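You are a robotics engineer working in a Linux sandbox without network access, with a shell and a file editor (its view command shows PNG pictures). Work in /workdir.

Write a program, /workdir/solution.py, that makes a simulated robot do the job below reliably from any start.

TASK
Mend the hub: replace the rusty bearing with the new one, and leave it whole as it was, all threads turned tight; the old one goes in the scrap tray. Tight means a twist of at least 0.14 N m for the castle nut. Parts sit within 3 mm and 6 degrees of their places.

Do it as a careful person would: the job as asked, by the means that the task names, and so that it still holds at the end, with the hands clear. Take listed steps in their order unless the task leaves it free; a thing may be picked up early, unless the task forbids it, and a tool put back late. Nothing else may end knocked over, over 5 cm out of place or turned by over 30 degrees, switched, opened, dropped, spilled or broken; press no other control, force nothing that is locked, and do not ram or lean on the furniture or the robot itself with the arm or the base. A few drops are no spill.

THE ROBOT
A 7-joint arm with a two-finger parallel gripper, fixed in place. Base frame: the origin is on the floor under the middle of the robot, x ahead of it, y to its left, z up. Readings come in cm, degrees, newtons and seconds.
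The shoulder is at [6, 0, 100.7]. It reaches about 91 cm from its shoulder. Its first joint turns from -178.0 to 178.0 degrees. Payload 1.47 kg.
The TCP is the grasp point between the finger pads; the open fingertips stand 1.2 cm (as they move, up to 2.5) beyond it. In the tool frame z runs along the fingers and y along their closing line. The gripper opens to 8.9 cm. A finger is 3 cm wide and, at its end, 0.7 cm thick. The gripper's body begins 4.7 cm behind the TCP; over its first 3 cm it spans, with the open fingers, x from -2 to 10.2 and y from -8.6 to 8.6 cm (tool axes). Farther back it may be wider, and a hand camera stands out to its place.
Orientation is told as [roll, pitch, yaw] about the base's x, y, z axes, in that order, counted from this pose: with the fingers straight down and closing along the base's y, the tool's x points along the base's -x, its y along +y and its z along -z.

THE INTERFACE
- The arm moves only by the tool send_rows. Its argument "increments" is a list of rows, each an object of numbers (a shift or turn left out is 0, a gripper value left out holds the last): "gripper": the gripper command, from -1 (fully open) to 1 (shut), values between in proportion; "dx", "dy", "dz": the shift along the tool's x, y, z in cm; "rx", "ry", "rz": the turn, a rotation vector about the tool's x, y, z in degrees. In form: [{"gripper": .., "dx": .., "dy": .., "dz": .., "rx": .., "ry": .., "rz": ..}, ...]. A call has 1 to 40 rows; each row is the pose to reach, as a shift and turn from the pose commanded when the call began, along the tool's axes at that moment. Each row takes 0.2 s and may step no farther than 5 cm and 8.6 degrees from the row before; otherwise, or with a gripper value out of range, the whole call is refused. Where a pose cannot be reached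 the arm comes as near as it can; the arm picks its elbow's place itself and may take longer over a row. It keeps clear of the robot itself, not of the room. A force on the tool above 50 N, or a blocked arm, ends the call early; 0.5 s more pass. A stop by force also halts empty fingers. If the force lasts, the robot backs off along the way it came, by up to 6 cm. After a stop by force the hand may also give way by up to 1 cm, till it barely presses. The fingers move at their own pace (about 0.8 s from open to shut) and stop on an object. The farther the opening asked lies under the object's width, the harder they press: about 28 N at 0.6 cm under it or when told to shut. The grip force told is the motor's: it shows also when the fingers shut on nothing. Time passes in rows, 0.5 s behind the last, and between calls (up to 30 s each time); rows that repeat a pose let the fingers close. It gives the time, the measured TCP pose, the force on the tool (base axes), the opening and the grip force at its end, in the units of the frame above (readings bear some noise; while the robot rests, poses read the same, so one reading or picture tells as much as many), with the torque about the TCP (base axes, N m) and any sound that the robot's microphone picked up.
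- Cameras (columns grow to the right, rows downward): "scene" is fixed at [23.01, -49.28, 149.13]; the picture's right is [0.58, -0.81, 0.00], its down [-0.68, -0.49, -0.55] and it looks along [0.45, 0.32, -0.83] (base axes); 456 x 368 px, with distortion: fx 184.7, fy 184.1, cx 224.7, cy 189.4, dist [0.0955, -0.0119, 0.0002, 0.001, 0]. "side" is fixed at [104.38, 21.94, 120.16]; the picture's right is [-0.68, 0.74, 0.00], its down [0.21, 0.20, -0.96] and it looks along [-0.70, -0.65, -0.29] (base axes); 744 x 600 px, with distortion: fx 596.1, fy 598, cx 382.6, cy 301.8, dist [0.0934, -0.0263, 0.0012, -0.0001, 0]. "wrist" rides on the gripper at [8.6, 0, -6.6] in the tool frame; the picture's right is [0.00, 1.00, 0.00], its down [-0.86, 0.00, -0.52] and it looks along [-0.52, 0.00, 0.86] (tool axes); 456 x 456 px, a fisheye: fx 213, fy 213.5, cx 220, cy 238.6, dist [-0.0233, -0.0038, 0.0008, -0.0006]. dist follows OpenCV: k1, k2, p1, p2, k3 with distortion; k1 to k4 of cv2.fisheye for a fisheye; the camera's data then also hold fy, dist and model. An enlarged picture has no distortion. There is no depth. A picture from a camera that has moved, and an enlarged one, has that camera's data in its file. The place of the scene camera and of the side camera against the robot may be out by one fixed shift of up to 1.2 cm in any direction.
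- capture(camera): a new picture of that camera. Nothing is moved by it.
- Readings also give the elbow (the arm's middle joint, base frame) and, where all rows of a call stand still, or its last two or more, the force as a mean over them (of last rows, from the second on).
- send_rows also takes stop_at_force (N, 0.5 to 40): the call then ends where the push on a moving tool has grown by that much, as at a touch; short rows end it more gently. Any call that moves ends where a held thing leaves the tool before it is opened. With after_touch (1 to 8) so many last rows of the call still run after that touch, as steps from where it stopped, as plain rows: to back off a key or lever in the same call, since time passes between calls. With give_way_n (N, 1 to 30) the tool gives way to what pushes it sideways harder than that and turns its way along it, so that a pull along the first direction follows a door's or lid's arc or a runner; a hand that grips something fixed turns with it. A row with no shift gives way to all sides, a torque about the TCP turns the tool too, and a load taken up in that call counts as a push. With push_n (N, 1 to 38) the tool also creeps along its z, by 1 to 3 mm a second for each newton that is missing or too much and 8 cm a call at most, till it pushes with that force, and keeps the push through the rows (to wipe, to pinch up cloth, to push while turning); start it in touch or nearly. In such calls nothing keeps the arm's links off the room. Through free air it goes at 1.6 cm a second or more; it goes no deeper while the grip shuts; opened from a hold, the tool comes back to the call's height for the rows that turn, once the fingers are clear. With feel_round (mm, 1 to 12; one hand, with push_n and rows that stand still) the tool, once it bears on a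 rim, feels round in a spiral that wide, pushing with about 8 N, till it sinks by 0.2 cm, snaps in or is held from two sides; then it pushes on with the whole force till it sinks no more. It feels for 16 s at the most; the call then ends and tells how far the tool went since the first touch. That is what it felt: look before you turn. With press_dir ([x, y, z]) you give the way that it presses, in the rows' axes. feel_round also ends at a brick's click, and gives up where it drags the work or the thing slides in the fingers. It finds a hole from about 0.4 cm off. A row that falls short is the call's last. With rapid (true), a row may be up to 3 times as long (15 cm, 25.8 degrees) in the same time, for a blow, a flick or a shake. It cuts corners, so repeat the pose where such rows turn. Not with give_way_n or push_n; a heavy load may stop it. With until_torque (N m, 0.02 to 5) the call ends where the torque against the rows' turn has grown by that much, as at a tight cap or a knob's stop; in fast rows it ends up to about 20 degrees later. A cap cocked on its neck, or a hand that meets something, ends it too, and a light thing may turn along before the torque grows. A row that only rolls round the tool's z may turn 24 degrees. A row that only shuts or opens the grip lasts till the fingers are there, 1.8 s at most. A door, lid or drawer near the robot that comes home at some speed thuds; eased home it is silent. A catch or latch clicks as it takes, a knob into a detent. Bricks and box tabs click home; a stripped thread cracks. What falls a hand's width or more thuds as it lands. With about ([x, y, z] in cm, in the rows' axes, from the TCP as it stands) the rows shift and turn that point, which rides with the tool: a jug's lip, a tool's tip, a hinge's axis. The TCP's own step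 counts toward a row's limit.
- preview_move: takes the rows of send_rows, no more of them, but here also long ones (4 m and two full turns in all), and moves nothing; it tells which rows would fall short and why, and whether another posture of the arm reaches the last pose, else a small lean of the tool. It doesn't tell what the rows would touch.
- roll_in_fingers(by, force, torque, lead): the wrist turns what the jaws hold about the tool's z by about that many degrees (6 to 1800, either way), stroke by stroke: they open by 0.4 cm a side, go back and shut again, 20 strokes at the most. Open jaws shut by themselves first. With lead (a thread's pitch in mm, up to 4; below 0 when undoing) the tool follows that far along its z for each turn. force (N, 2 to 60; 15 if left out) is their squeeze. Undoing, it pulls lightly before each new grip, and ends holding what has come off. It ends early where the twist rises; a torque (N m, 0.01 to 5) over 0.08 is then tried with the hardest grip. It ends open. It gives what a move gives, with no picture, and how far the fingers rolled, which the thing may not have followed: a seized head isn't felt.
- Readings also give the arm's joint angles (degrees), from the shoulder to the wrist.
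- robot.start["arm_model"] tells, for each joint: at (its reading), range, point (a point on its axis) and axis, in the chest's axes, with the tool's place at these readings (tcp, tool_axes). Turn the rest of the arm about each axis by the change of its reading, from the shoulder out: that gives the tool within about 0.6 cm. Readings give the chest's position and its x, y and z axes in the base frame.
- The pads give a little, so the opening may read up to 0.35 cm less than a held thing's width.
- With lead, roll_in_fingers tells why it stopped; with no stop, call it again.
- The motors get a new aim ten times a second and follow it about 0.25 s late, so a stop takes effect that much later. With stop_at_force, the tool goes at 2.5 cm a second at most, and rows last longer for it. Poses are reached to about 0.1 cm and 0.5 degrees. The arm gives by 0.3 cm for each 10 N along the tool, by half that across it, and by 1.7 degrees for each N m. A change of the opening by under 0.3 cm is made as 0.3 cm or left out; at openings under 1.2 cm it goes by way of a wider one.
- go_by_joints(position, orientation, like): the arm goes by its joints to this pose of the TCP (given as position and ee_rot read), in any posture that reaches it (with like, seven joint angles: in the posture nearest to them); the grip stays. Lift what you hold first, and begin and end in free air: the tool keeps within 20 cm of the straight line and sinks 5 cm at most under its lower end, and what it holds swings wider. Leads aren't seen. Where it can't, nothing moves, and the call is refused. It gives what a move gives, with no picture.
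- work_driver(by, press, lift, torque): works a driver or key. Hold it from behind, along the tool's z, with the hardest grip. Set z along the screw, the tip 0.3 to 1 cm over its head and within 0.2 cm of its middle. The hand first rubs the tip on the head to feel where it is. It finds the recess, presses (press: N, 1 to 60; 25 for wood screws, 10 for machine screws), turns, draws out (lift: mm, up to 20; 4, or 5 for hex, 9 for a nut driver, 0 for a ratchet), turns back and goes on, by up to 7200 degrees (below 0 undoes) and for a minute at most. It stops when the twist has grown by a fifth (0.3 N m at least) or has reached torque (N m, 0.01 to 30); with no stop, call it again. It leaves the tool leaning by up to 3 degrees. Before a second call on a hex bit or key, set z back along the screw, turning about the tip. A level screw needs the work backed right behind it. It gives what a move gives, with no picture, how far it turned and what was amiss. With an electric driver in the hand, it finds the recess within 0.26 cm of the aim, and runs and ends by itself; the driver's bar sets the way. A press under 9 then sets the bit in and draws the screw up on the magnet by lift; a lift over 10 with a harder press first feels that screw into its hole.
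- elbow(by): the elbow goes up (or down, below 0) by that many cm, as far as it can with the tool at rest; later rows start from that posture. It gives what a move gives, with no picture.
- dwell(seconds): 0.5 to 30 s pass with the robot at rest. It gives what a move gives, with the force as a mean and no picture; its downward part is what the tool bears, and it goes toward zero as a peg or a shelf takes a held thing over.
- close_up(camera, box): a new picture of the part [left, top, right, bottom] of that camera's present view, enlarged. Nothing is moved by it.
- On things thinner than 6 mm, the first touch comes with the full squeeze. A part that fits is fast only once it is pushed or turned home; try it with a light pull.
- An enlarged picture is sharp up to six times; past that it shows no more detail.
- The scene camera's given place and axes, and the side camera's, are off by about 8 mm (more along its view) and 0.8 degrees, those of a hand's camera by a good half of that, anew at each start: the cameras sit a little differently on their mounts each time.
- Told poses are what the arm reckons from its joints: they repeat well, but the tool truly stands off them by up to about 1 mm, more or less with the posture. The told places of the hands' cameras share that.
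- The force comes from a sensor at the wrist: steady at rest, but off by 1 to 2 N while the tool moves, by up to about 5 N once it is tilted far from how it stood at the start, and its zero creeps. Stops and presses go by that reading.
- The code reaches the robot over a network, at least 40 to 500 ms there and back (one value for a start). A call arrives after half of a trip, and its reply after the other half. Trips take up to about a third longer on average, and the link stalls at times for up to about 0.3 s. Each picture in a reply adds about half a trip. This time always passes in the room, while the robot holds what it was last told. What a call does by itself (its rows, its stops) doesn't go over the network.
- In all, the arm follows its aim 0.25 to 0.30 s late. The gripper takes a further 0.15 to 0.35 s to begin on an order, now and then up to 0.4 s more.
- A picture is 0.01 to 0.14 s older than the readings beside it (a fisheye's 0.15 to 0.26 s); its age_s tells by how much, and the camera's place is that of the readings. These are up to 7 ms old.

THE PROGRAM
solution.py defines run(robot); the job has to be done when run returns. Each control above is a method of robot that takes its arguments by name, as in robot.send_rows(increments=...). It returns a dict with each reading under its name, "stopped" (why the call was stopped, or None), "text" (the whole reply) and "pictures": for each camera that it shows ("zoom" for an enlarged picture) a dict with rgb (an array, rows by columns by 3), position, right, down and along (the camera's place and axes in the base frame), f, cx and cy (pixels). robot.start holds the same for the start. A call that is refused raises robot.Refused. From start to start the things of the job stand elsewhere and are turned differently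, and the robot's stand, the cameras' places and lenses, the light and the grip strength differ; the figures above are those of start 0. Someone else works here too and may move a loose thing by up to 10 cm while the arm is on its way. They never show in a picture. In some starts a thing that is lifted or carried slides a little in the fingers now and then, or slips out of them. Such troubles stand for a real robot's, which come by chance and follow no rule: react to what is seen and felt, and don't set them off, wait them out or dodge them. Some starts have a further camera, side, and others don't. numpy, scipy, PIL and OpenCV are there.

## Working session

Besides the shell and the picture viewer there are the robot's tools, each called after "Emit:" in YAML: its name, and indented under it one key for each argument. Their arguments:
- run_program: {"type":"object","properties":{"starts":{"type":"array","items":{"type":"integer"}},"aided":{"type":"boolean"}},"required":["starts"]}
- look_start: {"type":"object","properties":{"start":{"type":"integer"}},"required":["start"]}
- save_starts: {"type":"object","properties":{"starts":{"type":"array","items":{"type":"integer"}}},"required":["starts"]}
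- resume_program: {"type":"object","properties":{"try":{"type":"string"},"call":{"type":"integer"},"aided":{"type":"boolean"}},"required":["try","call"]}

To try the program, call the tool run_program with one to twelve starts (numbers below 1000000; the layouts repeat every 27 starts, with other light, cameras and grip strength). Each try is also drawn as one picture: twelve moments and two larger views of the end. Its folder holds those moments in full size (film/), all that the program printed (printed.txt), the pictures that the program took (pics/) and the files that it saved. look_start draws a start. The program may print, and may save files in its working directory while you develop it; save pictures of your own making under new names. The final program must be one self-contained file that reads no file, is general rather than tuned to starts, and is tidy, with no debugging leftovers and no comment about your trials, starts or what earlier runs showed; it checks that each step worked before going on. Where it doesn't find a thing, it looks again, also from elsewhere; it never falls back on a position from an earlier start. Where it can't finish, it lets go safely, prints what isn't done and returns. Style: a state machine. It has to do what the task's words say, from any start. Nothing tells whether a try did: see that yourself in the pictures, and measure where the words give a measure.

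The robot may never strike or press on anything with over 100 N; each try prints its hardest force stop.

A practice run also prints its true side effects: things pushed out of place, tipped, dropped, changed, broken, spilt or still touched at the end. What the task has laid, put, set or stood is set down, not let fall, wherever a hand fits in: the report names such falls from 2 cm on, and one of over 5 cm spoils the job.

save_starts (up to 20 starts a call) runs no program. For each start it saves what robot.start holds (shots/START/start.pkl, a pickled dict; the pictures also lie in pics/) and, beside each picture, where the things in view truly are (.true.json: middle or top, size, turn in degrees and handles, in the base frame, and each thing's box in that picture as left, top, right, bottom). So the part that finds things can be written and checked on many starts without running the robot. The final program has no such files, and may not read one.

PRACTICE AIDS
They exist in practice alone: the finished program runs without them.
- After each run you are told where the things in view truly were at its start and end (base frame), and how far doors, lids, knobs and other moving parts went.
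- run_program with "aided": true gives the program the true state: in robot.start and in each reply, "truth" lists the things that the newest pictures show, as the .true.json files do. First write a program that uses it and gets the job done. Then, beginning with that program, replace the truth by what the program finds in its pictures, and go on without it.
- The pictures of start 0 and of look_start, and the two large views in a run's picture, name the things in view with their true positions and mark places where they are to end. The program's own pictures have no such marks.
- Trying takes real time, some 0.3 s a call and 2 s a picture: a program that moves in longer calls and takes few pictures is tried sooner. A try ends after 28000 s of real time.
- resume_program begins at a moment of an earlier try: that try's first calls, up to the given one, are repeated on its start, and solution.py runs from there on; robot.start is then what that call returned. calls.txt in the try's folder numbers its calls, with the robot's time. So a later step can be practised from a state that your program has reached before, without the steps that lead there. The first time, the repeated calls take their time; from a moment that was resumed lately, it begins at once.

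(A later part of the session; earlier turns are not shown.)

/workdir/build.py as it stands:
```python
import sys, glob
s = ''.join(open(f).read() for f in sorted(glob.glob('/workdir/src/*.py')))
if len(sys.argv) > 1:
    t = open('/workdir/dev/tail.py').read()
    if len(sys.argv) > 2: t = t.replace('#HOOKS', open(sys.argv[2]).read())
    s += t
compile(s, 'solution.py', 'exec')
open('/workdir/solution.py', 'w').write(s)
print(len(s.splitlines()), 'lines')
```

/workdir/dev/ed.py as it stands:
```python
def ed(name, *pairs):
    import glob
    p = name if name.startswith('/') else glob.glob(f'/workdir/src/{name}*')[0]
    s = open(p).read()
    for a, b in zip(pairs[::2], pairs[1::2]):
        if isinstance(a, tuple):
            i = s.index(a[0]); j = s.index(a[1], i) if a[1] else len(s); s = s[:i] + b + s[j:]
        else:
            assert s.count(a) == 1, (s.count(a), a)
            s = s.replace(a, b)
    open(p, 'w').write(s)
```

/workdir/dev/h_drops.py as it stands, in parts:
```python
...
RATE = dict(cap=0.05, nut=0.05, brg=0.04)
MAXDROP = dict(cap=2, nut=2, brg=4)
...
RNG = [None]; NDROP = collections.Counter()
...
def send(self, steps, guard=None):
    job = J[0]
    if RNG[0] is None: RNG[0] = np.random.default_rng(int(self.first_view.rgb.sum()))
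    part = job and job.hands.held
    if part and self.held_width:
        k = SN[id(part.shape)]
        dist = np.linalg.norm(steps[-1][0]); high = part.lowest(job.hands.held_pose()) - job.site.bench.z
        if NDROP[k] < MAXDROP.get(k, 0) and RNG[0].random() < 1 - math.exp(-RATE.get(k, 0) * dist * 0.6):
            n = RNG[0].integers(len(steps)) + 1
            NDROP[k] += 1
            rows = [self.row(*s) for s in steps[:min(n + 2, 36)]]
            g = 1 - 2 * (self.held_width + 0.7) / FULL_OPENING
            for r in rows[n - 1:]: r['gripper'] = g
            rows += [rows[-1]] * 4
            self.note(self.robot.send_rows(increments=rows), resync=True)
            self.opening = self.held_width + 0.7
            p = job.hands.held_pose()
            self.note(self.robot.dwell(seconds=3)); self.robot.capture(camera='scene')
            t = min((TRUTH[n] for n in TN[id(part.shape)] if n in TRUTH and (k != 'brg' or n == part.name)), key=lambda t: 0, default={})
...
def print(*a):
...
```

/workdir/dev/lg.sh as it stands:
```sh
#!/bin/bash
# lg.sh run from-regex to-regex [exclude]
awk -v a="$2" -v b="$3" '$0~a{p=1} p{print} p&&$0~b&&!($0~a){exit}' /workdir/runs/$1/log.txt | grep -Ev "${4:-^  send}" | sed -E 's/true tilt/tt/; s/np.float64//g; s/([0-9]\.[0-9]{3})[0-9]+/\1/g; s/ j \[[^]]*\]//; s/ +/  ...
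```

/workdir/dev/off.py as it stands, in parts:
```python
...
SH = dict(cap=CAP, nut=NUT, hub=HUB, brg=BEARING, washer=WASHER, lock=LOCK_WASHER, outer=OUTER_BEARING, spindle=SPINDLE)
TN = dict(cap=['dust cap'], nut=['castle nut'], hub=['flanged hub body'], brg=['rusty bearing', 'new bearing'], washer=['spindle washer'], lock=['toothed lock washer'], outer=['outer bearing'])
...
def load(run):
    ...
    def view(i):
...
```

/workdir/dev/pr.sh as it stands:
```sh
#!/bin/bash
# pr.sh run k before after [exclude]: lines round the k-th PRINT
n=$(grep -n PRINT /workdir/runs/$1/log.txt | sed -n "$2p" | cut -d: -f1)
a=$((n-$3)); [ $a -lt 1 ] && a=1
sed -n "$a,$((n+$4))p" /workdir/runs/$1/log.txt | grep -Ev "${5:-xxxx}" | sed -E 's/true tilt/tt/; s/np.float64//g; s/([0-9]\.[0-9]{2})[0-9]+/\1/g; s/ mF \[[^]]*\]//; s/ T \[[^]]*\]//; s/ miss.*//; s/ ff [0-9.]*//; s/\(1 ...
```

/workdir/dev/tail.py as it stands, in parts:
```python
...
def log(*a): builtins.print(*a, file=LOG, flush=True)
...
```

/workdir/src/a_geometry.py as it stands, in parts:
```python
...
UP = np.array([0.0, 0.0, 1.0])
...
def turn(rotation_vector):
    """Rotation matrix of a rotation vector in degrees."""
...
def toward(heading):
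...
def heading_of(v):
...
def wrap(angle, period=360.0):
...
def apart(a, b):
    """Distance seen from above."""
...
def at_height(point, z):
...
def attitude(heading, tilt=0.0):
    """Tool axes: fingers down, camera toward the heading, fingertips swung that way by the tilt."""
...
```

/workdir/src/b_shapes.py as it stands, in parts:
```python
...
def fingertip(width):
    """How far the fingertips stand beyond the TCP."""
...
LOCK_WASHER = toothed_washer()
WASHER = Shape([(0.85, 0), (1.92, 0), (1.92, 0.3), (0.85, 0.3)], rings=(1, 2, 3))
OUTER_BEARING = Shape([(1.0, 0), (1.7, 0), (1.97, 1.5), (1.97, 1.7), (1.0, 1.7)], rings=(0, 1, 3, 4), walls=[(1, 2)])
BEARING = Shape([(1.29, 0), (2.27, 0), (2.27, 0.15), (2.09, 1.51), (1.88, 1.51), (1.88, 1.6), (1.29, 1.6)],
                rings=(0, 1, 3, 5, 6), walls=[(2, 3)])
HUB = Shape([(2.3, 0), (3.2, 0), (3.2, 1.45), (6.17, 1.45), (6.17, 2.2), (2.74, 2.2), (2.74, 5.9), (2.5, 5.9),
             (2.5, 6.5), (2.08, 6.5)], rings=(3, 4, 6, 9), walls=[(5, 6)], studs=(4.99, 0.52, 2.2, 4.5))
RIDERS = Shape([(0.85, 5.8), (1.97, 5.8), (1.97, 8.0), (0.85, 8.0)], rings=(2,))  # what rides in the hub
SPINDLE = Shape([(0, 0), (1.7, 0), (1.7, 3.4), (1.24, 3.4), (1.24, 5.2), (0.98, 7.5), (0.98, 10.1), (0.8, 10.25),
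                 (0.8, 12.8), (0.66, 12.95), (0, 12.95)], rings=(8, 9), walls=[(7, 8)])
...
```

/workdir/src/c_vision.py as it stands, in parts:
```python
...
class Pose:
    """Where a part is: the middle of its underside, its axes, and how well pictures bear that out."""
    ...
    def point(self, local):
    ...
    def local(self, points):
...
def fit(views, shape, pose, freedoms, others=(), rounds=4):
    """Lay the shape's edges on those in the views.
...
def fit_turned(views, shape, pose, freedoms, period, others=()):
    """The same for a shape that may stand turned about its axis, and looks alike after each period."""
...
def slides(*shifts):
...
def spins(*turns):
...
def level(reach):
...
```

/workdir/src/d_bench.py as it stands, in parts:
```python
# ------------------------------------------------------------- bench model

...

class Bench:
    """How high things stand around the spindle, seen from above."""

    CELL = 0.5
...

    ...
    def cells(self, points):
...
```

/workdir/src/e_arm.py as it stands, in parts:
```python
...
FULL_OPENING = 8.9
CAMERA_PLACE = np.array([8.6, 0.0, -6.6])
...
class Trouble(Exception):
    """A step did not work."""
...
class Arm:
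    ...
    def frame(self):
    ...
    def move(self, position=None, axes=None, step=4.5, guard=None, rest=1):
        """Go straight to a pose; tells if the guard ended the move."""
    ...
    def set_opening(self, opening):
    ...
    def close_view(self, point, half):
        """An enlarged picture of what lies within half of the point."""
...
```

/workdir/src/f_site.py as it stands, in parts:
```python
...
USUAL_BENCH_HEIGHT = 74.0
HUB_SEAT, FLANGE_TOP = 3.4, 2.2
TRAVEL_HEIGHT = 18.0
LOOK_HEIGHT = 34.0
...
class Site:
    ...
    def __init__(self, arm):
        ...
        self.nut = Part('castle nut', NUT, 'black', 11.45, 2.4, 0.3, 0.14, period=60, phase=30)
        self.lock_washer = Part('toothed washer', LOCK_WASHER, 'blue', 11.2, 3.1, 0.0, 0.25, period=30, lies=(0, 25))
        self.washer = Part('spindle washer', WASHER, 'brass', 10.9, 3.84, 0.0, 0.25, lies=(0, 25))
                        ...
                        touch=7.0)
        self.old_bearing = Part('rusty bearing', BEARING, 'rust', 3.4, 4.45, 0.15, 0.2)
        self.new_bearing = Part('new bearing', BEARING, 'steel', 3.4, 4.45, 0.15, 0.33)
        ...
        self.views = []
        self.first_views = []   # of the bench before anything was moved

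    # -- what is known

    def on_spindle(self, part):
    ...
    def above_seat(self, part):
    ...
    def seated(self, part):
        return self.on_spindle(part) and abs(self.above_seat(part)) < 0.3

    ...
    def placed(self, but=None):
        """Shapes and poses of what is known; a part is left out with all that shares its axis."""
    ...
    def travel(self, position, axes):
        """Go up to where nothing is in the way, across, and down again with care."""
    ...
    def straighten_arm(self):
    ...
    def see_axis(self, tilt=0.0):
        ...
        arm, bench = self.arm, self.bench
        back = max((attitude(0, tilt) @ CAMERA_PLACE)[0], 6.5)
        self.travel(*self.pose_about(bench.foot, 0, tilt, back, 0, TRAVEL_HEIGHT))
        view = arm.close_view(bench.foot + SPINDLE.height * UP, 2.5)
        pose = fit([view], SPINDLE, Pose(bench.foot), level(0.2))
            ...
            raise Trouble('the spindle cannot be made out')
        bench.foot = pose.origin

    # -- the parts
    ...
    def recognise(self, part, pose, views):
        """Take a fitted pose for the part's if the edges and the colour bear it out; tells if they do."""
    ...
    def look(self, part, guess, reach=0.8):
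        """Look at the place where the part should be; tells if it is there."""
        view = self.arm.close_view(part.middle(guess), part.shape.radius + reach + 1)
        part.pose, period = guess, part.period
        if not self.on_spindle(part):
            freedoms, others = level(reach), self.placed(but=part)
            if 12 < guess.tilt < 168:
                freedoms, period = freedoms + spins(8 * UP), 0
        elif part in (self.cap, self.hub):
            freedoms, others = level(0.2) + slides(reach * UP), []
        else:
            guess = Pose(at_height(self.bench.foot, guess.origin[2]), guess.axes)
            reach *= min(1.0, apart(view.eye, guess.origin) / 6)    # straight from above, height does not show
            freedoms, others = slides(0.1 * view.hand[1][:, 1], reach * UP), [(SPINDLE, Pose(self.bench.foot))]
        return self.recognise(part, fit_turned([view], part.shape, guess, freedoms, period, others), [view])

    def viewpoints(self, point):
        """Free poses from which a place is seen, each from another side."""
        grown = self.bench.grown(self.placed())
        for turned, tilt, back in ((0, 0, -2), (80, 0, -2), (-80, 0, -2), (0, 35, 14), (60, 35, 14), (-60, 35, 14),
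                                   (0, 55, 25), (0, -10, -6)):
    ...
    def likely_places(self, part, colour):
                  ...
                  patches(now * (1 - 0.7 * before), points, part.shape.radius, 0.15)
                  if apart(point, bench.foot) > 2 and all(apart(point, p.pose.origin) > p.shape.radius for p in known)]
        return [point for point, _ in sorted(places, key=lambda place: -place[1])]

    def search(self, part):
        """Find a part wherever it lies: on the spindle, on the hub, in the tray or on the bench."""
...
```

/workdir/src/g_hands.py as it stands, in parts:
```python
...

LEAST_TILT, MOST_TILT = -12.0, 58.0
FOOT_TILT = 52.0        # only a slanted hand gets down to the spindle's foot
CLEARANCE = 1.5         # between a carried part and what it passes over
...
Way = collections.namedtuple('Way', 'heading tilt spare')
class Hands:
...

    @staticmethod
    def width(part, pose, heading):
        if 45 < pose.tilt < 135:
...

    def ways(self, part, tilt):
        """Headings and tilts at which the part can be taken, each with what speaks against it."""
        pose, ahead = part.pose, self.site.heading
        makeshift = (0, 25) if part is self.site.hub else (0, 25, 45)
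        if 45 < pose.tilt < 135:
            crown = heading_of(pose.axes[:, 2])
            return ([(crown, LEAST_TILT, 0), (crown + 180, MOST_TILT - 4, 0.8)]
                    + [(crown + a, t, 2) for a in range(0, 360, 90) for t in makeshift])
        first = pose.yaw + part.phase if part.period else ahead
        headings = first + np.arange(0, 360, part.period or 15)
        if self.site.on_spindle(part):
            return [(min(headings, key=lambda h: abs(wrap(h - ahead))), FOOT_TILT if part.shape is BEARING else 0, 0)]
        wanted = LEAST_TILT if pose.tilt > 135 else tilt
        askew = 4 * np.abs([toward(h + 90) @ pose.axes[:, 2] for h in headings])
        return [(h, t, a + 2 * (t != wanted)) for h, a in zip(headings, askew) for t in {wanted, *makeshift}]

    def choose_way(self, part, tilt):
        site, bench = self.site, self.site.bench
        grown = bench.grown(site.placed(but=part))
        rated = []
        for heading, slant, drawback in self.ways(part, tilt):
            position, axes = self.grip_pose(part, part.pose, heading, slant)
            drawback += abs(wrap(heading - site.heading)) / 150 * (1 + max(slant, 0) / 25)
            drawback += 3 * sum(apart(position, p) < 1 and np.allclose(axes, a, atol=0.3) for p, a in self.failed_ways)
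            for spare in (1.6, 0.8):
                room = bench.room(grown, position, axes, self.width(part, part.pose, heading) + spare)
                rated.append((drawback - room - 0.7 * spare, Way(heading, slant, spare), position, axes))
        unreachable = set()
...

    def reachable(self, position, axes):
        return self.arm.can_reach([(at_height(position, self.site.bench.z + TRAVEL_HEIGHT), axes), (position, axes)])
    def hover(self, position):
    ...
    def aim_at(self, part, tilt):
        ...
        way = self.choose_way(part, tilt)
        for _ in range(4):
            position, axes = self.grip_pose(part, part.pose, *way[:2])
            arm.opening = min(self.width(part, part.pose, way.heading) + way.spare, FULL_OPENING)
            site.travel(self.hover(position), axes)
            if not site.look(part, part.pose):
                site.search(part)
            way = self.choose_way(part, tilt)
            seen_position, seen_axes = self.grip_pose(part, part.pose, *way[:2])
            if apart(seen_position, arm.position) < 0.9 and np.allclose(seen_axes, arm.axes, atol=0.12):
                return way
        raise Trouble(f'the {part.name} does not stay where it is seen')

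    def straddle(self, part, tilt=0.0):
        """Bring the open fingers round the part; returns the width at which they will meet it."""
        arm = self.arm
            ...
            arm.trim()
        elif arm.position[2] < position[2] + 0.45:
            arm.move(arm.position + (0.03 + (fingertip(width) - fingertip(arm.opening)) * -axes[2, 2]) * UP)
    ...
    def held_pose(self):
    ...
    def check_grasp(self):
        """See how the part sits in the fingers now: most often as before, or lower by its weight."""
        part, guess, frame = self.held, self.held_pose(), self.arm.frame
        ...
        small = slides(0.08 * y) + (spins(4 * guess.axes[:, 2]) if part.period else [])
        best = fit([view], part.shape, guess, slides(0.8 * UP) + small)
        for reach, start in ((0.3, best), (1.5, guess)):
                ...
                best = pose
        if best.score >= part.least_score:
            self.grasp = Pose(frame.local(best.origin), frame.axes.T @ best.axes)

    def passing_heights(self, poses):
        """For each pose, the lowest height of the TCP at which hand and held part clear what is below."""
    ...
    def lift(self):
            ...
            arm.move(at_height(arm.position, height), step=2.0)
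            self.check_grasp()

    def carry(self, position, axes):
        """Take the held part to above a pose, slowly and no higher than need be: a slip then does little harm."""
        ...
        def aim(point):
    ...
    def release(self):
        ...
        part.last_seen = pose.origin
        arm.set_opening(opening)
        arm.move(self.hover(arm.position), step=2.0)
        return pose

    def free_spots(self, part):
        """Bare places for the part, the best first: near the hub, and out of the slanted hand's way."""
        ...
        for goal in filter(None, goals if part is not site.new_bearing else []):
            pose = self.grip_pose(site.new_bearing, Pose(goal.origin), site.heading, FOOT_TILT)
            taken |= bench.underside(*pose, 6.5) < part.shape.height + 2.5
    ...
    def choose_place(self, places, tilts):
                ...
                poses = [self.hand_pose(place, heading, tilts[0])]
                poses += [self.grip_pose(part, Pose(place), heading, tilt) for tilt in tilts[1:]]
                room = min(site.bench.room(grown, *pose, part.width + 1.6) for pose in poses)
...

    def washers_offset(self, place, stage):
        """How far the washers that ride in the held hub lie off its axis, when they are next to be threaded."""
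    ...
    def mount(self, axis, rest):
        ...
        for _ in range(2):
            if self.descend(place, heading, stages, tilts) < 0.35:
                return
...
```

```bash
cd /workdir; for r in 033_start13 033_start16 033_start19 033_start2 034_start24 034_start34; do echo $r; awk '/ > descend.*\(49.0/{p=1} p{print} /< descend/{if(p)exit}' runs/$r/log.txt | grep -v "fit " | tail -5 | sed -E 's/ mF \[[^]]*\]//; s/ j \[[^]]*\]//; s/ miss.*//; s/ ff [0-9.]*//; s/ +/ /g' | cut -c1-140; done
```

```text
033_start13
 send 4 t: 714.2 p [57.93,-36.76,82.47] r [0.1,56.0,135.0] F [-0.5,1.6,1.2] T [0.3,0.41,-0.14] w 4.51 
 send 4 t: 715.9 p [57.93,-36.77,82.48] r [0.1,55.9,135.1] F [-1.1,2.5,0.5] T [0.31,0.43,-0.15] w 4.51 
 send 4 t: 717.6 p [57.94,-36.77,82.48] r [0.1,55.8,135.1] F [-2.1,4.0,1.4] T [0.36,0.47,-0.15] w 4.51 
 send 10 3.0 t: 719.7 p [57.94,-36.78,82.27] r [0.1,55.7,135.0] F [0.1,1.2,1.1] T [0.26,0.4,-0.17] w 4.51 stopped in row 5: TOUCH 
 < descend 2.2664711129043553
033_start16
 send 4 t: 677.9 p [61.73,-40.44,82.63] r [-0.1,56.3,135.0] F [-1.3,1.6,-2.3] T [0.03,0.06,-0.05] w 4.39 
 send 4 t: 679.4 p [61.73,-40.43,82.64] r [0.1,56.6,135.3] F [-2.2,2.5,-0.7] T [0.03,0.08,-0.06] w 4.39 
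 send 4 t: 681.0 p [61.72,-40.44,82.63] r [0.1,56.6,135.3] F [-2.6,2.3,-0.8] T [0.05,0.04,0.0] w 4.39 
 send 9 3.0 t: 682.7 p [61.71,-40.43,82.15] r [0.2,56.7,135.3] F [-0.4,0.5,-1.3] T [-0.01,0.02,-0.03] w 4.36 stopped in row 5: TOUCH 
 < descend 1.9908065848310201
033_start19
 send 2 t: 592.1 p [62.19,19.93,81.53] r [0.0,55.4,-179.7] F [-0.8,-0.2,-1.1] T [0.04,-0.06,0.02] w 4.46 
 send 4 t: 593.6 p [62.2,20.02,81.6] r [-0.2,55.7,179.7] F [-3.0,-1.7,-0.7] T [0.01,0.04,0.05] w 4.46 
 send 2 4.0 t: 594.7 p [62.19,20.02,81.59] r [-0.3,55.9,179.7] F [-1.3,-0.6,-0.8] T [0.06,-0.03,0.07] w 4.46 
 send 15 3.0 t: 596.3 p [62.15,20.04,81.18] r [-0.3,55.8,179.7] F [-0.9,-0.5,-0.8] T [0.05,-0.02,0.05] w 4.46 stopped in row 4: TOUCH 
 < descend 0.8878200471664428
033_start2
 send 10 3.0 t: 655.2 p [62.06,4.97,83.05] r [0.3,52.1,-179.8] F [-0.4,0.5,-0.7] T [-0.04,0.03,-0.07] w 4.36 
 send 2 t: 657.8 p [61.97,4.99,82.9] r [0.1,55.5,-179.9] F [-0.3,0.4,-1.0] T [-0.04,0.01,-0.07] w 4.36 
 send 4 t: 659.2 p [62.08,4.99,82.89] r [0.1,55.5,-179.9] F [-0.4,0.8,-0.8] T [-0.08,0.01,-0.12] w 4.36 
 send 9 3.0 t: 661.1 p [62.12,4.94,82.24] r [0.1,55.5,-179.9] F [-1.1,0.3,-0.7] T [-0.02,0.01,-0.05] w 4.36 stopped in row 6: TOUCH 
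 < descend 1.8324130680994841
034_start24
 send 4 t: 570.3 p [57.91,-36.83,83.05] r [0.3,52.3,134.9] F [-1.1,0.5,-0.6] T [0.0,-0.09,0.07] w 4.44 
 send 4 t: 571.8 p [57.99,-36.91,83.1] r [0.4,51.8,135.0] F [-1.3,0.1,-0.4] T [0.05,-0.09,0.1] w 4.44 
 send 4 t: 573.3 p [57.91,-36.84,83.07] r [-0.5,51.7,134.3] F [-0.9,0.1,-0.3] T [0.05,-0.06,0.06] w 4.44 
 send 10 3.0 t: 575.9 p [57.95,-36.91,82.12] r [-0.4,51.7,134.4] F [-0.9,0.1,-0.5] T [0.01,-0.09,0.08] w 4.44 stopped in row 9: TOUCH 
 < descend 1.4139912961990717
034_start34
 send 4 t: 583.0 p [65.12,-29.76,81.4] r [0.4,56.8,135.1] F [-1.0,1.1,-2.7] T [0.05,-0.11,0.13] w 4.48 
 send 4 t: 584.4 p [65.12,-29.77,81.46] r [-0.6,57.2,134.8] F [-1.8,0.5,-3.0] T [0.04,-0.12,0.15] w 4.48 
 send 2 4.0 t: 585.4 p [65.11,-29.77,81.46] r [-0.7,57.2,134.8] F [-1.4,1.2,-2.4] T [0.07,-0.12,0.14] w 4.48 
 send 15 3.0 t: 586.8 p [65.12,-29.79,81.2] r [-0.6,57.3,134.7] F [-0.1,-0.7,-2.4] T [0.0,-0.11,0.1] w 4.48 stopped in row 4: TOUCH 
 < descend 0.8515832912470529
```

```bash
cd /workdir; for r in 033_start13 033_start16 033_start19 033_start2 034_start34; do echo $r; awk '/ > descend.*\(49.0/{p=1} p{print} /< descend/{if(p)exit}' runs/$r/log.txt | grep "fit " | sed -E 's/.* s ([0-9.]+) .*tilt ([0-9]+) yaw.*err (\[.*\]) true tilt ([0-9]+) .*#([0-9]+)/\1 t\2 true\4 #\5/' | paste - - - | tail -5; done; python dev/show.py 033_start19 $(awk '/ > descend.*\(49.0/{p=1} p{print} /< descend/{if(p)exit}' runs/033_start19/log.txt | grep -o "#[0-9]*" | uniq | tr -d '#' | tail -5)
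```

```text
033_start13
0.625 t0 true0 #55	0.633 t0 true0 #55	0.633 t0 true0 #55
0.636 t0 true1 #56	0.646 t0 true1 #56	0.610 t4 true1 #56
0.421 t0 true1 #57	0.619 t0 true1 #57	0.621 t0 true1 #57
0.392 t0 true1 #58	0.480 t4 true1 #58	0.465 t5 true1 #58
0.153 t0 true9 #59	0.322 t5 true9 #59	0.271 t4 true9 #59
033_start16
0.480 t0 true0 #56	0.602 t0 true0 #56	0.606 t1 true0 #56
0.657 t0 true0 #57	0.661 t0 true0 #57	0.661 t0 true0 #57
0.469 t1 true0 #58	0.599 t1 true0 #58	0.598 t0 true0 #58
0.411 t0 true0 #59	0.448 t5 true0 #59	0.451 t4 true0 #59
0.156 t0 true4 #60	0.327 t2 true4 #60	0.324 t2 true4 #60
033_start19
0.644 t1 true1 #52	0.648 t0 true1 #52	0.647 t0 true1 #52
0.561 t1 true1 #53	0.585 t1 true1 #53	0.585 t1 true1 #53
0.477 t1 true1 #54	0.486 t4 true1 #54	0.486 t2 true1 #54
0.361 t0 true1 #55	0.376 t3 true1 #55	0.364 t5 true1 #55
0.264 t0 true3 #56	0.391 t1 true3 #56	0.394 t1 true3 #56
033_start2
0.456 t1 true0 #58	0.588 t0 true0 #58	0.588 t1 true0 #58
0.371 t0 true1 #59	0.622 t0 true1 #59	0.601 t3 true1 #59
0.410 t0 true1 #60	0.586 t1 true1 #60	0.577 t0 true1 #60
0.443 t1 true1 #61	0.472 t3 true1 #61	0.472 t4 true1 #61
0.408 t0 true3 #62	0.415 t2 true3 #62	0.415 t2 true3 #62
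034_start34
0.674 t1 true0 #54	0.668 t1 true0 #54	0.668 t1 true0 #54
0.486 t1 true0 #55	0.617 t1 true0 #55	0.585 t3 true0 #55
0.480 t1 true0 #56	0.481 t0 true0 #56	0.482 t0 true0 #56
0.342 t1 true1 #57	0.361 t5 true1 #57	0.361 t5 true1 #57
0.246 t1 true2 #58	0.397 t2 true2 #58	0.392 t2 true2 #58
```

View /workdir/pics/s.png

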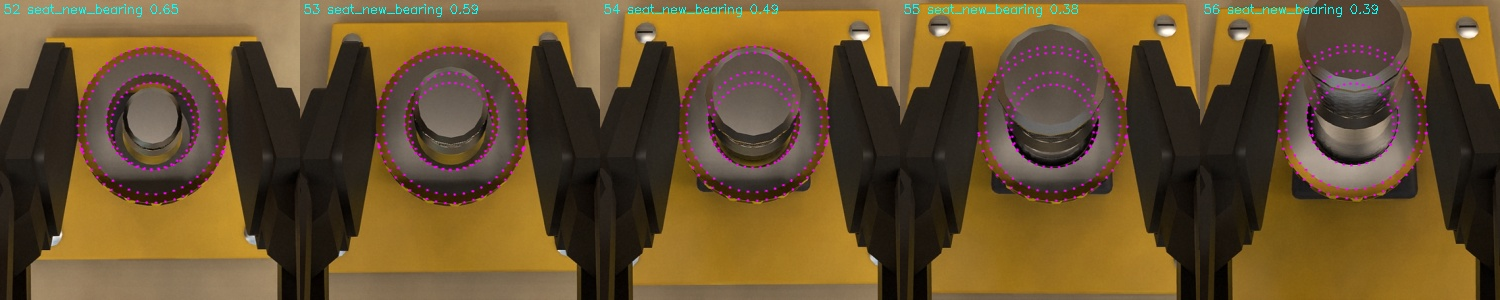

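```bash
cd /workdir; cat > dev/t13.py <<'E'
import sys,glob,os,re; sys.path.insert(0,'/workdir/dev')
from off import *
PER=dict(nut=60,hub=90,lock=30)
res=collections.defaultdict(list)
for r in sorted(glob.glob('/workdir/runs/03[34]_*')):
    r=os.path.basename(r); d=load(r); V=d['views']; done=set()
    for l in open(f'/workdir/runs/{r}/log.txt'):
        if l.startswith('   foot'): foot=np.array([float(x) for x in re.search(r'\[(.*?)\]',l)[1].split()])
        m=re.match(r' +fit check_grasp (\w+) s ([-\d.]+) \[(.*?)\] moved \[(.*?)\].*#(\d+)',l)
        if not m or m[5] in done: continue
        done.add(m[5]); n,i=m[1],int(m[5]); sh=SH[n]; F=[Pose(o,a,s) for _,o,a,s in V[i]['fits'][:3]]
        guess=Pose(F[0].origin-np.array([float(x) for x in m[4].split()]),F[0].axes)
        old=F[0]
        for p in F[1:]:
            if p.score>old.score*(1.25 if n=='nut' else 1.03): old=p
        v=d['view'](i); x,y,z=v.hand[1].T; others=[(SPINDLE,Pose(foot))]
        small=slides(0.08*y)+(spins(4*guess.axes[:,2]) if n in PER else [])
        best=fit([v],sh,guess,slides(0.8*UP)+small,others)
        for reach,swing,gain in ((0.3,0,1.03),(1.5,0,1.03),(0.4,8,1.12)):
            p=fit([v],sh,best,slides(reach*x,reach*z)+spins(swing*y)+small,others)
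            if p.score>best.score*max(gain,1.25*(n=='nut')): best=p
        T=V[i]['truth']; c=lambda p:p.point(sh.height/2*UP); t=min((T[k] for k in TN[n] if k in T),key=lambda t:np.linalg.norm(c(old)-t['centre']))
        res[n].append([old.score,abs(old.tilt-t['tilt']),apart(c(old),t['centre']),abs(c(old)[2]-t['centre'][2]),best.score,abs(best.tilt-t['tilt']),apart(c(best),t['centre']),abs(c(best)[2]-t['centre'][2])])
for n,x in res.items(): print(n,len(x)); print(np.percentile(x,[0,50,90,97,100],axis=0))
E
time python dev/t13.py
```

```text
cap 90
[[0.37 0.08 0.01 0.01 0.36 0.   0.01 0.  ]
 [0.46 0.37 0.11 0.08 0.46 0.34 0.11 0.08]
 [0.5  0.83 0.22 0.23 0.49 0.83 0.22 0.23]
 [0.52 0.93 0.25 0.34 0.52 0.93 0.26 0.34]
 [0.53 1.02 0.31 0.41 0.53 1.02 0.31 0.41]]
nut 83
[[0.17 0.   0.01 0.   0.17 0.   0.01 0.  ]
 [0.28 0.44 0.18 0.18 0.28 0.41 0.19 0.18]
 [0.33 0.84 0.33 0.31 0.33 0.85 0.33 0.31]
 [0.36 0.9  0.37 0.37 0.36 0.9  0.37 0.36]
 [0.4  1.15 0.37 0.43 0.4  1.07 0.37 0.43]]
hub 134
[[0.37 0.   0.   0.01 0.37 0.   0.   0.  ]
 [0.47 0.4  0.1  0.15 0.47 0.41 0.1  0.15]
 [0.51 0.86 0.19 0.3  0.5  0.9  0.19 0.3 ]
 [0.52 0.96 0.24 0.36 0.52 1.   0.24 0.37]
 [0.53 1.15 0.3  0.42 0.53 1.15 0.3  0.42]]
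brg 191
[[0.24 0.02 0.01 0.   0.39 0.01 0.   0.  ]
 [0.52 0.48 0.09 0.11 0.6  0.45 0.09 0.1 ]
 [0.65 1.58 0.24 0.29 0.66 0.99 0.25 0.3 ]
 [0.68 3.14 0.57 0.34 0.68 2.88 0.57 0.33]
 [0.71 8.01 0.63 0.39 0.71 8.65 0.63 0.39]]
washer 3
[[  0.43 178.25   0.08   0.1    0.51 178.25   0.08   0.13]
 [  0.51 178.87   0.13   0.11   0.55 178.79   0.09   0.16]
 [  0.55 179.5    0.16   0.15   0.56 179.29   0.14   0.18]
 [  0.56 179.62   0.16   0.16   0.56 179.38   0.14   0.18]
 [  0.56 179.66   0.16   0.16   0.56 179.42   0.15   0.18]]
lock 6
[[  0.32 179.24   0.02   0.1    0.43 179.24   0.02   0.1 ]
 [  0.59 179.73   0.06   0.12   0.57 179.79   0.06   0.12]
 [  0.6  179.85   0.09   0.17   0.59 179.9    0.09   0.17]
 [  0.6  179.88   0.1    0.19   0.59 179.9    0.1    0.2 ]
 [  0.6  179.9    0.1    0.19   0.59 179.9    0.1    0.21]]
real	1m0.172s
user	1m52.941s
sys	0m1.459s
```

```bash
cd /workdir; dev/pr.sh 034_start14 1 7 0 | cut -c1-150; dev/lg.sh 033_start16 "STATE complete_stack" "STATE start_nut" '^  send|fit examine|fit best.*s 0.[012]|fit check|preview' | cut -c1-140 | head -90
```

```text
 < choose_way Way(heading=(318.86), tilt=0, spare=1.6)
 send 2 t: 808.8 p [69.13,-26.84,91.99] r [0.0,0.0,139.3] F [-0.2,-0.2,0.7] w 4.68 
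 send 4 t: 810.5 p [69.18,-26.91,91.96] r [0.0,0.0,138.8] F [-0.2,0.0,0.3] w 4.68 
 send 9 4 t: 813.2 p [69.16,-26.93,88.39] r [0.0,0.0,138.8] F [-0.2,-0.1,0.6] w 4.68 
 send 8 3 t: 815.8 p [69.18,-26.93,87.36] r [0.0,0.0,138.7] F [0.6,-0.4,0.1] w 4.68 
 send 4 t: 817.5 p [69.18,-26.92,87.39] r [0.0,0.0,138.8] F [0.4,-0.1,0.2] w 4.68 
 send 3 t: 819.7 p [69.26,-26.94,87.85] r [-0.1,0.3,138.7] F [0.8,-0.7,4.9] w 2.23 
PRINT Trouble with putting the outer bearing and the washers back: the fingers did not close on the toothed washer
STATE complete_stack t 858.0
 > look_from_above spindle washer Pose[ 62.39 -40.93 84.92] t 858.0
 fit fit_turned washer s 0.315 [ 62.32 -40.83 84.48] moved [-0.07 0.1 -0.44] tilt 0 yaw 0 err [ 8.22 -8.23 10.53] tt 180 yaw 65.0 #81
 fit fit_turned washer s 0.305 [ 62.37 -40.92 84.29] moved [-0.02 0.01 -0.62] tilt 0 yaw 0 err [ 8.27 -8.32 10.34] tt 180 yaw 65.0 #82
 > look_from_above toothed washer Pose[ 62.39 -40.93 85.22] t 870.6
 > search outer bearing t 889.5
 > look_from_above outer bearing Pose[ 62.39 -40.93 83.52] t 889.5
 fit fit_turned outer s 0.455 [ 62.39 -40.94 83.26] moved [ 0. -0. -0.26] tilt 0 yaw 0 err [0.19 0.06 0.11] tt 0 yaw -130.0 #85
 > search spindle washer t 898.9
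 > look_from_above spindle washer Pose[ 62.39 -40.93 85.22] t 898.9
 fit fit_turned washer s 0.292 [ 62.47 -41.05 84.53] moved [ 0.08 -0.11 -0.69] tilt 0 yaw 0 err [ 8.37 -8.45 10.58] tt 180 yaw 65.0 #86
 fit fit_turned washer s 0.302 [ 62.4 -40.95 84.35] moved [ 0.02 -0.01 -0.86] tilt 0 yaw 0 err [ 8.3 -8.35 10.4 ] tt 180 yaw 65.0 #87
 > survey t 911.6
 > see_tray [4] t 931.0
 < see_tray True
 tray [ 31.65 -52.47 74.02] 135.0 {'name': 'scrap', 'top': [31.0, -52.5, 74.4], 'size': [12.4, 10.4], 'yaw': 135.0}
 > likely_places spindle washer brass t 931.0
 < likely_places [[54.4, -32.5, 74.4], [92.9, -40.0, 74.4]]
 > examine spindle washer [ 54.4 -32.47 74.42] t 931.0
 fit best washer s 0.705 [ 54.26 -32.64 73.88] moved [-0.15 -0.18 -0.54] tilt 0 yaw 5 err [ 0.16 -0.04 -0.07] tt 180 yaw 65.0 #92
 fit best washer s 0.401 [ 54.24 -32.63 74.34] moved [-0.1 -0.17 -0.88] tilt 25 yaw -6 err [ 0.2 -0.04 0.38] tt 180 yaw 65.0 #92
 fit best washer s 0.708 [ 54.25 -32.64 73.87] moved [0. 0. 0.] tilt 1 yaw 6 err [ 0.16 -0.04 -0.08] tt 180 yaw 65.0 #92
 < examine True
 > see_axis 0.0 t 942.4
 fit see_axis spindle s 0.568 [ 62.38 -40.95 74.02] moved [-0.01 -0.02 0. ] tilt 0 yaw 0 #94
 foot [ 62.38 -40.95 74.02] heading -44.822 mount [-0.34 -0.17 0.48 -0.09 -0.09 -0.74]
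 > pick spindle washer 0.0 t 948.7
 > straddle spindle washer 0.0 t 948.7
 > choose_way spindle washer 0.0 t 948.7
 < choose_way Way(heading=(0.177), tilt=0.0, spare=1.6)
 fit fit_turned washer s 0.636 [ 54.23 -32.6 73.87] moved [-0.02 0.04 0. ] tilt 1 yaw 6 err [ 0.14 -0. -0.08] tt 180 yaw 65.0 #95
 > choose_way spindle washer 0.0 t 958.0
 < choose_way Way(heading=(0.177), tilt=0.0, spare=1.6)
 > lift t 972.5
 > mount [ 62.38 -40.95 74.02] 10.9 t 975.7
 > descend [ 62.38 -40.95 84.92] -44.822 [1] (-12.0, 58.0) t 975.7
 < descend -0.116
 > release t 996.8
 > look_from_above spindle washer Pose[ 62.38 -40.95 84.92] t 1000.6
 fit fit_turned washer s 0.686 [ 62.37 -40.95 84.8 ] moved [-0. 0. -0.12] tilt 0 yaw -39 err [ 0.07 0.05 -0.05] tt 180 yaw 21.0 #99
 > search toothed washer t 1006.6
 > look_from_above toothed washer Pose[ 62.38 -40.95 85.52] t 1006.6
 > survey t 1019.1
 > see_tray [4] t 1038.7
 < see_tray True
 tray [ 31.65 -52.47 74.02] 135.0 {'name': 'scrap', 'top': [31.0, -52.5, 74.4], 'size': [12.4, 10.4], 'yaw': 135.0}
 > likely_places toothed washer blue t 1038.7
 < likely_places []
 > survey ((-30, 0, 6, 24, 24), (0, 0, 30, 16, 24), (0, 0, 30, -16, 24 t 1038.7
 > see_tray [7] t 1055.1
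 < see_tray True
 tray [ 31.28 -52.34 74.02] 135.0 {'name': 'scrap', 'top': [31.0, -52.5, 74.4], 'size': [12.4, 10.4], 'yaw': 135.0}
 > likely_places toothed washer blue t 1055.1
 < likely_places []
 > likely_places toothed washer thing t 1055.1
 < likely_places [[58.4, -33.5, 74.4], [77.4, -76.0, 74.4]]
 > examine toothed washer [ 58.4 -33.47 74.42] t 1055.1
 fit best lock s 0.681 [ 58.13 -33.76 73.97] moved [-0.28 -0.3 -0.44] tilt 0 yaw -13 err [ 0.13 -0.06 -0.03] tt 180 yaw 141.0 #109
 fit best lock s 0.348 [ 58.16 -33.76 74.26] moved [-0.22 -0.26 -0.62] tilt 25 yaw 50 err [ 0.19 -0.04 0.25] tt 180 yaw 141.0 #109
 fit best lock s 0.678 [ 58.12 -33.77 73.97] moved [0. 0. 0.] tilt 0 yaw -13 err [ 0.12 -0.06 -0.03] tt 180 yaw 141.0 #109
 < examine True
 > see_axis 0.0 t 1068.8
 fit see_axis spindle s 0.476 [ 62.36 -41.01 74.02] moved [-0.01 -0.06 0. ] tilt 0 yaw 0 #111
 foot [ 62.36 -41.01 74.02] heading -44.822 mount [-0.34 -0.17 0.48 -0.09 -0.09 -0.74]
 > pick toothed washer 0.0 t 1075.5
 > straddle toothed washer 0.0 t 1075.5
 > choose_way toothed washer 0.0 t 1075.5
 < choose_way Way(heading=(137.250), tilt=0.0, spare=1.6)
 fit best lock s 0.452 [ 58.03 -33.8 73.97] moved [-0.1 -0.04 0. ] tilt 0 yaw -14 err [ 0.03 -0.1 -0.03] tt 180 yaw 141.0 #112
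 > choose_way toothed washer 0.0 t 1090.2
 < choose_way Way(heading=(136.126), tilt=0.0, spare=1.6)
 > lift t 1105.3
 > mount [ 62.36 -41.01 74.02] 11.2 t 1108.8
 > descend [ 62.36 -41.01 85.22] -44.822 [1] (-12.0, 58.0) t 1108.8
 < descend 1.638
 > lift t 1126.6
 > descend [ 62.36 -41.01 85.22] -44.822 [1] (-12.0, 58.0) t 1129.7
 < descend -0.177
 > release t 1145.7
 > look_from_above toothed washer Pose[ 62.36 -41.01 85.22] t 1149.6
 fit best lock s 0.545 [ 62.32 -40.95 85.03] moved [-0.05 0.06 -0.19] tilt 0 yaw 165 err [ 0.02 0.05 -0.17] tt 180 yaw -41.0 #119
STATE start_nut t 1155.7
```

```bash
cd /workdir/dev; cat > /tmp/e.py <<'E'
from ed import ed
ed('b_',
"rings=(3, 4, 6, 9), walls=[(5, 6)], studs=(4.99, 0.52, 2.2, 4.5))",
"rings=(0, 1, 3, 4, 6, 9), walls=[(1, 2), (5, 6)], studs=(4.99, 0.52, 2.2, 4.5))\nBOSS_RADIUS, BOSS_HEIGHT = HUB.outline[2]   # under the flange\nFLANGE_TOP = HUB.outline[4, 1]",
)
ed('d_',
("# ------------------------------------------------------------- bench model","class Bench:"),
'''# ------------------------------------------------------------------- parts

LEAST_TILT, MOST_TILT = -12.0, 58.0     # of the hand near the bench


@dataclasses.dataclass(eq=False)
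class Part:
    """A loose part, how it is gripped and what is known of it."""

    name: str
    shape: Shape
    colour: str
    seat: float             # height of its underside over the bench when it is mounted
    width: float            # opening of the fingers that hold it
    grip_height: float      # height of the fingertips over its underside; below 0 they feel for what it lies on
    least_score: float      # a fit below this is something else
    period: float = 0.0     # it looks the same after this turn; 0 for a round part
    phase: float = 0.0      # heading, from its yaw, that suits the fingers
    lies: tuple = (0, 25, 55, 90, 120, 155, 180)    # tilts about which it may come to rest
    spares: tuple = (1.6, 0.8)      # how much wider than it the fingers may open
    makeshift: tuple = (0, 25, 45)  # tilts of the hand that will do to move it elsewhere
    touch: float = 3.0      # force that tells that it has been set down
    pose: Pose = None
    last_seen: np.ndarray = None

    def middle(self, pose):
        return pose.point(self.shape.height / 2 * UP)

    def lowest(self, pose):
        return float(pose.point(self.shape.hull)[:, 2].min())

    def resting(self, tilt, place, heading=0.0, spin=0.0):
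        """Its pose when it lies on a place, spun about its axis and with its top tilted toward the heading."""
        pose = Pose(np.zeros(3), turn(heading * UP) @ turn([0, tilt, 0]) @ turn(spin * UP))
        return Pose(place - at_height(self.middle(pose), self.lowest(pose)), pose.axes)

    def upright(self, pose):
        return pose.tilt < 45

    def on_side(self, pose):
        return not self.upright(pose) and pose.tilt < 135

    def grip_width(self, pose, heading):
        return float(np.ptp(pose.point(self.shape.hull) @ toward(heading + 90))) if self.on_side(pose) else self.width

    def grip_pose(self, pose, heading, tilt):
        """Where the hand takes it: by the pads' corner if the hand is or will be slanted."""
        axes, middle = attitude(heading, tilt), self.middle(pose)
        s, c = axes[2, 0], -axes[2, 2]
        offset = -min(1.05, 0.6 * self.shape.radius) if tilt > 20 or not self.upright(pose) else 0.0
        tips = middle[2] - self.shape.height / 2 + (self.grip_height if self.upright(pose) else 0.2)
        if self.on_side(pose):
            tips = self.lowest(pose) + 0.2
        depth = fingertip(self.grip_width(pose, heading)) + (tips - middle[2] + offset * s + 1.5 * abs(s)) / c
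        return middle - axes @ [offset, 0, depth], axes

    def ways(self, ahead, tilt):
        """Headings and tilts of the hand at which it can be taken, each with what speaks against it."""
        pose = self.pose
        if self.on_side(pose):
            crown = heading_of(pose.axes[:, 2])
            return ([(crown, LEAST_TILT, 0), (crown + 180, MOST_TILT - 4, 0.8)]
                    + [(crown + a, t, 2) for a in range(0, 360, 90) for t in self.makeshift])
        headings = (pose.yaw + self.phase if self.period else ahead) + np.arange(0, 360, self.period or 15)
        wanted = tilt if self.upright(pose) else LEAST_TILT
        askew = 4 * np.abs([toward(h + 90) @ pose.axes[:, 2] for h in headings])
        return [(h, t, a + 2 * (t != wanted)) for h, a in zip(headings, askew) for t in {wanted, *self.makeshift}]


class Hub(Part):
    """It is taken by its nose; when it has fallen over, by the boss under its flange."""

    def upright(self, pose):
        return pose.tilt < 70

    def grip_width(self, pose, heading):
        return self.width if self.upright(pose) else 2 * BOSS_RADIUS

    def grip_pose(self, pose, heading, tilt):
        if self.upright(pose):
            return super().grip_pose(pose, heading, tilt)
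        axes = attitude(heading, tilt)
        slant, _, ahead = pose.axes[:, 2] @ axes
        offset = 1.9 * slant
        depth = fingertip(2 * BOSS_RADIUS) + (0.15 + 1.5 * abs(slant) - offset * slant) / ahead
        return pose.point(BOSS_HEIGHT * UP) - axes @ [offset, 0, depth], axes

    def ways(self, ahead, tilt):
        if not self.on_side(self.pose):
            return super().ways(ahead, tilt)
        least = max(LEAST_TILT, round(115 - self.pose.tilt))
        return [(heading_of(self.pose.axes[:, 2]), t, (t - least) / 8) for t in np.arange(least, MOST_TILT, 12)]


# ------------------------------------------------------------- bench model

''')
ed('f_',
"HUB_SEAT, FLANGE_TOP = 3.4, 2.2\n","HUB_SEAT = 3.4\n",
("        self.lock_washer = Part(","        self.old_bearing = "),
'''        self.lock_washer = Part('toothed washer', LOCK_WASHER, 'blue', 11.2, 3.1, -0.3, 0.25, period=30,
                                lies=(0, 25), spares=(0.6,), makeshift=(0, 25))
        self.washer = Part('spindle washer', WASHER, 'brass', 10.9, 3.84, -0.2, 0.25, lies=(0, 25), makeshift=(0, 25))
        self.outer_bearing = Part('outer bearing', OUTER_BEARING, 'steel', 9.2, 3.9, 0.9, 0.3)
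        self.hub = Hub('hub', HUB, 'green', HUB_SEAT, 5.47, 3.0, 0.22, period=90,
                       lies=(0, 20, 40, 70, 110, 131, 155, 180), makeshift=(0, 25), touch=7.0)
''',
"        self.first_views = []   # of the bench before anything was moved\n",
"        self.first_views = []   # of the bench before anything was moved\n        self.axis_sightings = collections.defaultdict(list)     # by the tilt of the hand\n",
"abs(self.above_seat(part)) < 0.3","-0.5 < self.above_seat(part) < 0.35",
'''        back = max((attitude(0, tilt) @ CAMERA_PLACE)[0], 6.5)
''','''        back = max((attitude(0, tilt) @ CAMERA_PLACE)[0], 6.5)
        self.straighten_arm()
''',
"        bench.foot = pose.origin\n","        self.axis_sightings[tilt].append(pose.origin)\n        bench.foot = np.median(self.axis_sightings[tilt], axis=0)\n",
('''        view = self.arm.close_view(part.middle(guess), part.shape.radius + reach + 1)''','''    def viewpoints'''),
'''        view = self.arm.close_view(part.middle(guess), part.shape.radius + reach + 1)
        part.pose, period = guess, part.period
        if not self.on_spindle(part):
            freedoms, others = level(reach), self.placed(but=part)
            if 12 < guess.tilt < 168:
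                freedoms, period = freedoms + spins(8 * UP), 0
        elif part in (self.cap, self.hub):
            freedoms, others = level(0.2) + slides(reach * UP), []
        else:
            spindle = Pose(self.bench.foot)
            if part.shape is not BEARING:   # the tip in the same picture is the better measure of the axis
                spindle = fit([view], SPINDLE, spindle, level(0.35))
            guess = Pose(at_height(spindle.origin, guess.origin[2]), guess.axes)
            reach *= min(1.0, apart(view.eye, guess.origin) / 6)    # straight from above, height does not show
            freedoms, others = slides(0.15 * view.hand[1][:, 1], reach * UP), [(SPINDLE, spindle)]
        return self.recognise(part, fit_turned([view], part.shape, guess, freedoms, period, others), [view])

''',
'''                  if apart(point, bench.foot) > 2 and all(apart(point, p.pose.origin) > p.shape.radius for p in known)]
''','''                  if apart(point, bench.foot) > 2 and bench.clutter[bench.cells(point)] < 8 + 2 * part.shape.radius
                  and all(apart(point, p.pose.origin) > p.shape.radius for p in known)]
''',
)
ed('g_',
"LEAST_TILT, MOST_TILT = -12.0, 58.0\n","",
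("    @staticmethod\n    def width(","    def reachable("),
'''    def ways(self, part, tilt):
        """The ways to take the part; on the spindle there is only one."""
        site = self.site
        if not site.on_spindle(part):
            return part.ways(site.heading, tilt)
        heading = min((way[0] for way in part.ways(site.heading, 0)), key=lambda h: abs(wrap(h - site.heading)))
        return [(heading, FOOT_TILT if part.shape is BEARING else 0, 0)]

    def choose_way(self, part, tilt):
        site, bench = self.site, self.site.bench
        grown = bench.grown(site.placed(but=part))
        rated = []
        for heading, slant, drawback in self.ways(part, tilt):
            position, axes = part.grip_pose(part.pose, heading, slant)
            drawback += abs(wrap(heading - site.heading)) / 150 * (1 + max(slant, 0) / 25)
            drawback += 3 * sum(apart(position, p) < 1 and np.allclose(axes, a, atol=0.3) for p, a in self.failed_ways)
            for spare in part.spares:
                room = bench.room(grown, position, axes, part.grip_width(part.pose, heading) + spare)
                rated.append((drawback - room - 0.7 * spare, Way(heading, slant, spare), position, axes))
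        unreachable = set()
        for _, way, position, axes in sorted(rated, key=lambda rating: rating[0])[:60]:
            if way[:2] not in unreachable and self.reachable(position, axes):
                return way
            unreachable.add(way[:2])
        raise Trouble(f'the {part.name} is out of reach')

''',
("        for _ in range(4):\n            position, axes = self.grip_pose(","        raise Trouble(f'the {part.name} does not stay"),
'''        for _ in range(4):
            position, axes = part.grip_pose(part.pose, *way[:2])
            arm.opening = min(part.grip_width(part.pose, way.heading) + way.spare, FULL_OPENING)
            site.travel(self.hover(position), axes)
            if site.look(part, part.pose):
                headings = (heading for heading, _, _ in self.ways(part, tilt))
                way = way._replace(heading=min(headings, key=lambda heading: abs(wrap(heading - way.heading))))
            else:
                site.search(part)
                way = self.choose_way(part, tilt)
            position, axes = part.grip_pose(part.pose, *way[:2])
            if apart(position, arm.position) < 0.9 and np.allclose(axes, arm.axes, atol=0.12):
                return way
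''',
'''        position, axes = self.grip_pose(part, part.pose, *way[:2])
        width = self.width(part, part.pose, way.heading)
''','''        position, axes = part.grip_pose(part.pose, *way[:2])
        width = part.grip_width(part.pose, way.heading)
''',
"elif arm.position[2] < position[2] + 0.45:","elif arm.position[2] < position[2] + 0.45 - min(part.grip_height, 0):",
("        best = fit([view], part.shape, guess, slides(0.8 * UP) + small)","        if best.score >= part.least_score:"),
'''        others = [(SPINDLE, Pose(self.site.bench.foot))]
        best = fit([view], part.shape, guess, slides(0.8 * UP) + small, others)
        for reach, swing, gain in ((0.3, 0, 1.03), (1.5, 0, 1.03), (0.4, 8, 1.12)):
            pose = fit([view], part.shape, best, slides(reach * x, reach * z) + spins(swing * y) + small, others)
            if pose.score > best.score * (1.25 if part is self.site.nut else gain):
                best = pose
''',
"            self.grasp = Pose(frame.local(best.origin), frame.axes.T @ best.axes)\n",
"            self.grasp = Pose(frame.local(best.origin), frame.axes.T @ best.axes)\n        return view\n",
'''"""See how the part sits in the fingers now: most often as before, or lower by its weight."""''',
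'''"""See how the part sits in the fingers now, most often as before or lower; returns the view."""''',
'''            self.check_grasp()
            arm.move(*aim(at_height(place - self.washers_offset(place, stage), bench.z + stage)))
''','''            place = self.see_through_bore(self.check_grasp(), place)
            arm.move(*aim(at_height(place - self.washers_offset(place, stage), bench.z + stage)))
''',
'''        arm.set_opening(opening)
        arm.move(self.hover(arm.position), step=2.0)
''','''        arm.set_opening(opening)
        if pose.tilt > 12:  # it may fall toward the hand
            arm.move(arm.position - 2 * part.shape.radius * arm.axes[:, 2], step=1.0)
        arm.move(self.hover(arm.position), step=2.0)
''',
"pose = self.grip_pose(site.new_bearing, Pose(goal.origin), site.heading, FOOT_TILT)","pose = site.new_bearing.grip_pose(Pose(goal.origin), site.heading, FOOT_TILT)",
"poses += [self.grip_pose(part, Pose(place), heading, tilt)","poses += [part.grip_pose(Pose(place), heading, tilt)",
"    def washers_offset(self",
'''    def see_through_bore(self, view, place):
        """The place, moved onto the spindle's tip if that shows clearly through the held bearing."""
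        bench = self.site.bench
        if self.held is not self.site.new_bearing or apart(place, bench.foot) > 1:
            return place
        pose = fit([view], SPINDLE, Pose(at_height(place, bench.z)), level(0.4), [(BEARING, self.held_pose())])
        return at_height(pose.origin, place[2]) if pose.score > 0.45 else place

    def washers_offset(self''',
"stages, tilts) < 0.35:","stages, tilts) < 0.5:",
)
E
PYTHONPATH=. python /tmp/e.py; cd ..; python - <<'E'
s=open('/workdir/dev/h_drops.py').read()
open('/workdir/dev/h_hub.py','w').write(s.replace('#RATES',"""RATE = dict(hub=0.0); MAXDROP = dict(hub=1)
def want(job, part, steps):
    return part is job.site.hub and job.hands.held_pose().tilt < 10 and len(steps) > 14 and np.linalg.norm(steps[-1][0][:2]) > 10""").replace(
"RNG[0].random() < 1 - math.exp(-RATE.get(k, 0) * dist * 0.6):","want(job, part, steps):").replace(
"n = RNG[0].integers(len(steps)) + 1","n = RNG[0].integers(2, 11)"))
E
python build.py dev dev/h_hub.py; awk 'length>120{print FILENAME": "FNR}' src/*
```

```text
1859 lines
src/f_site.py: 286
```

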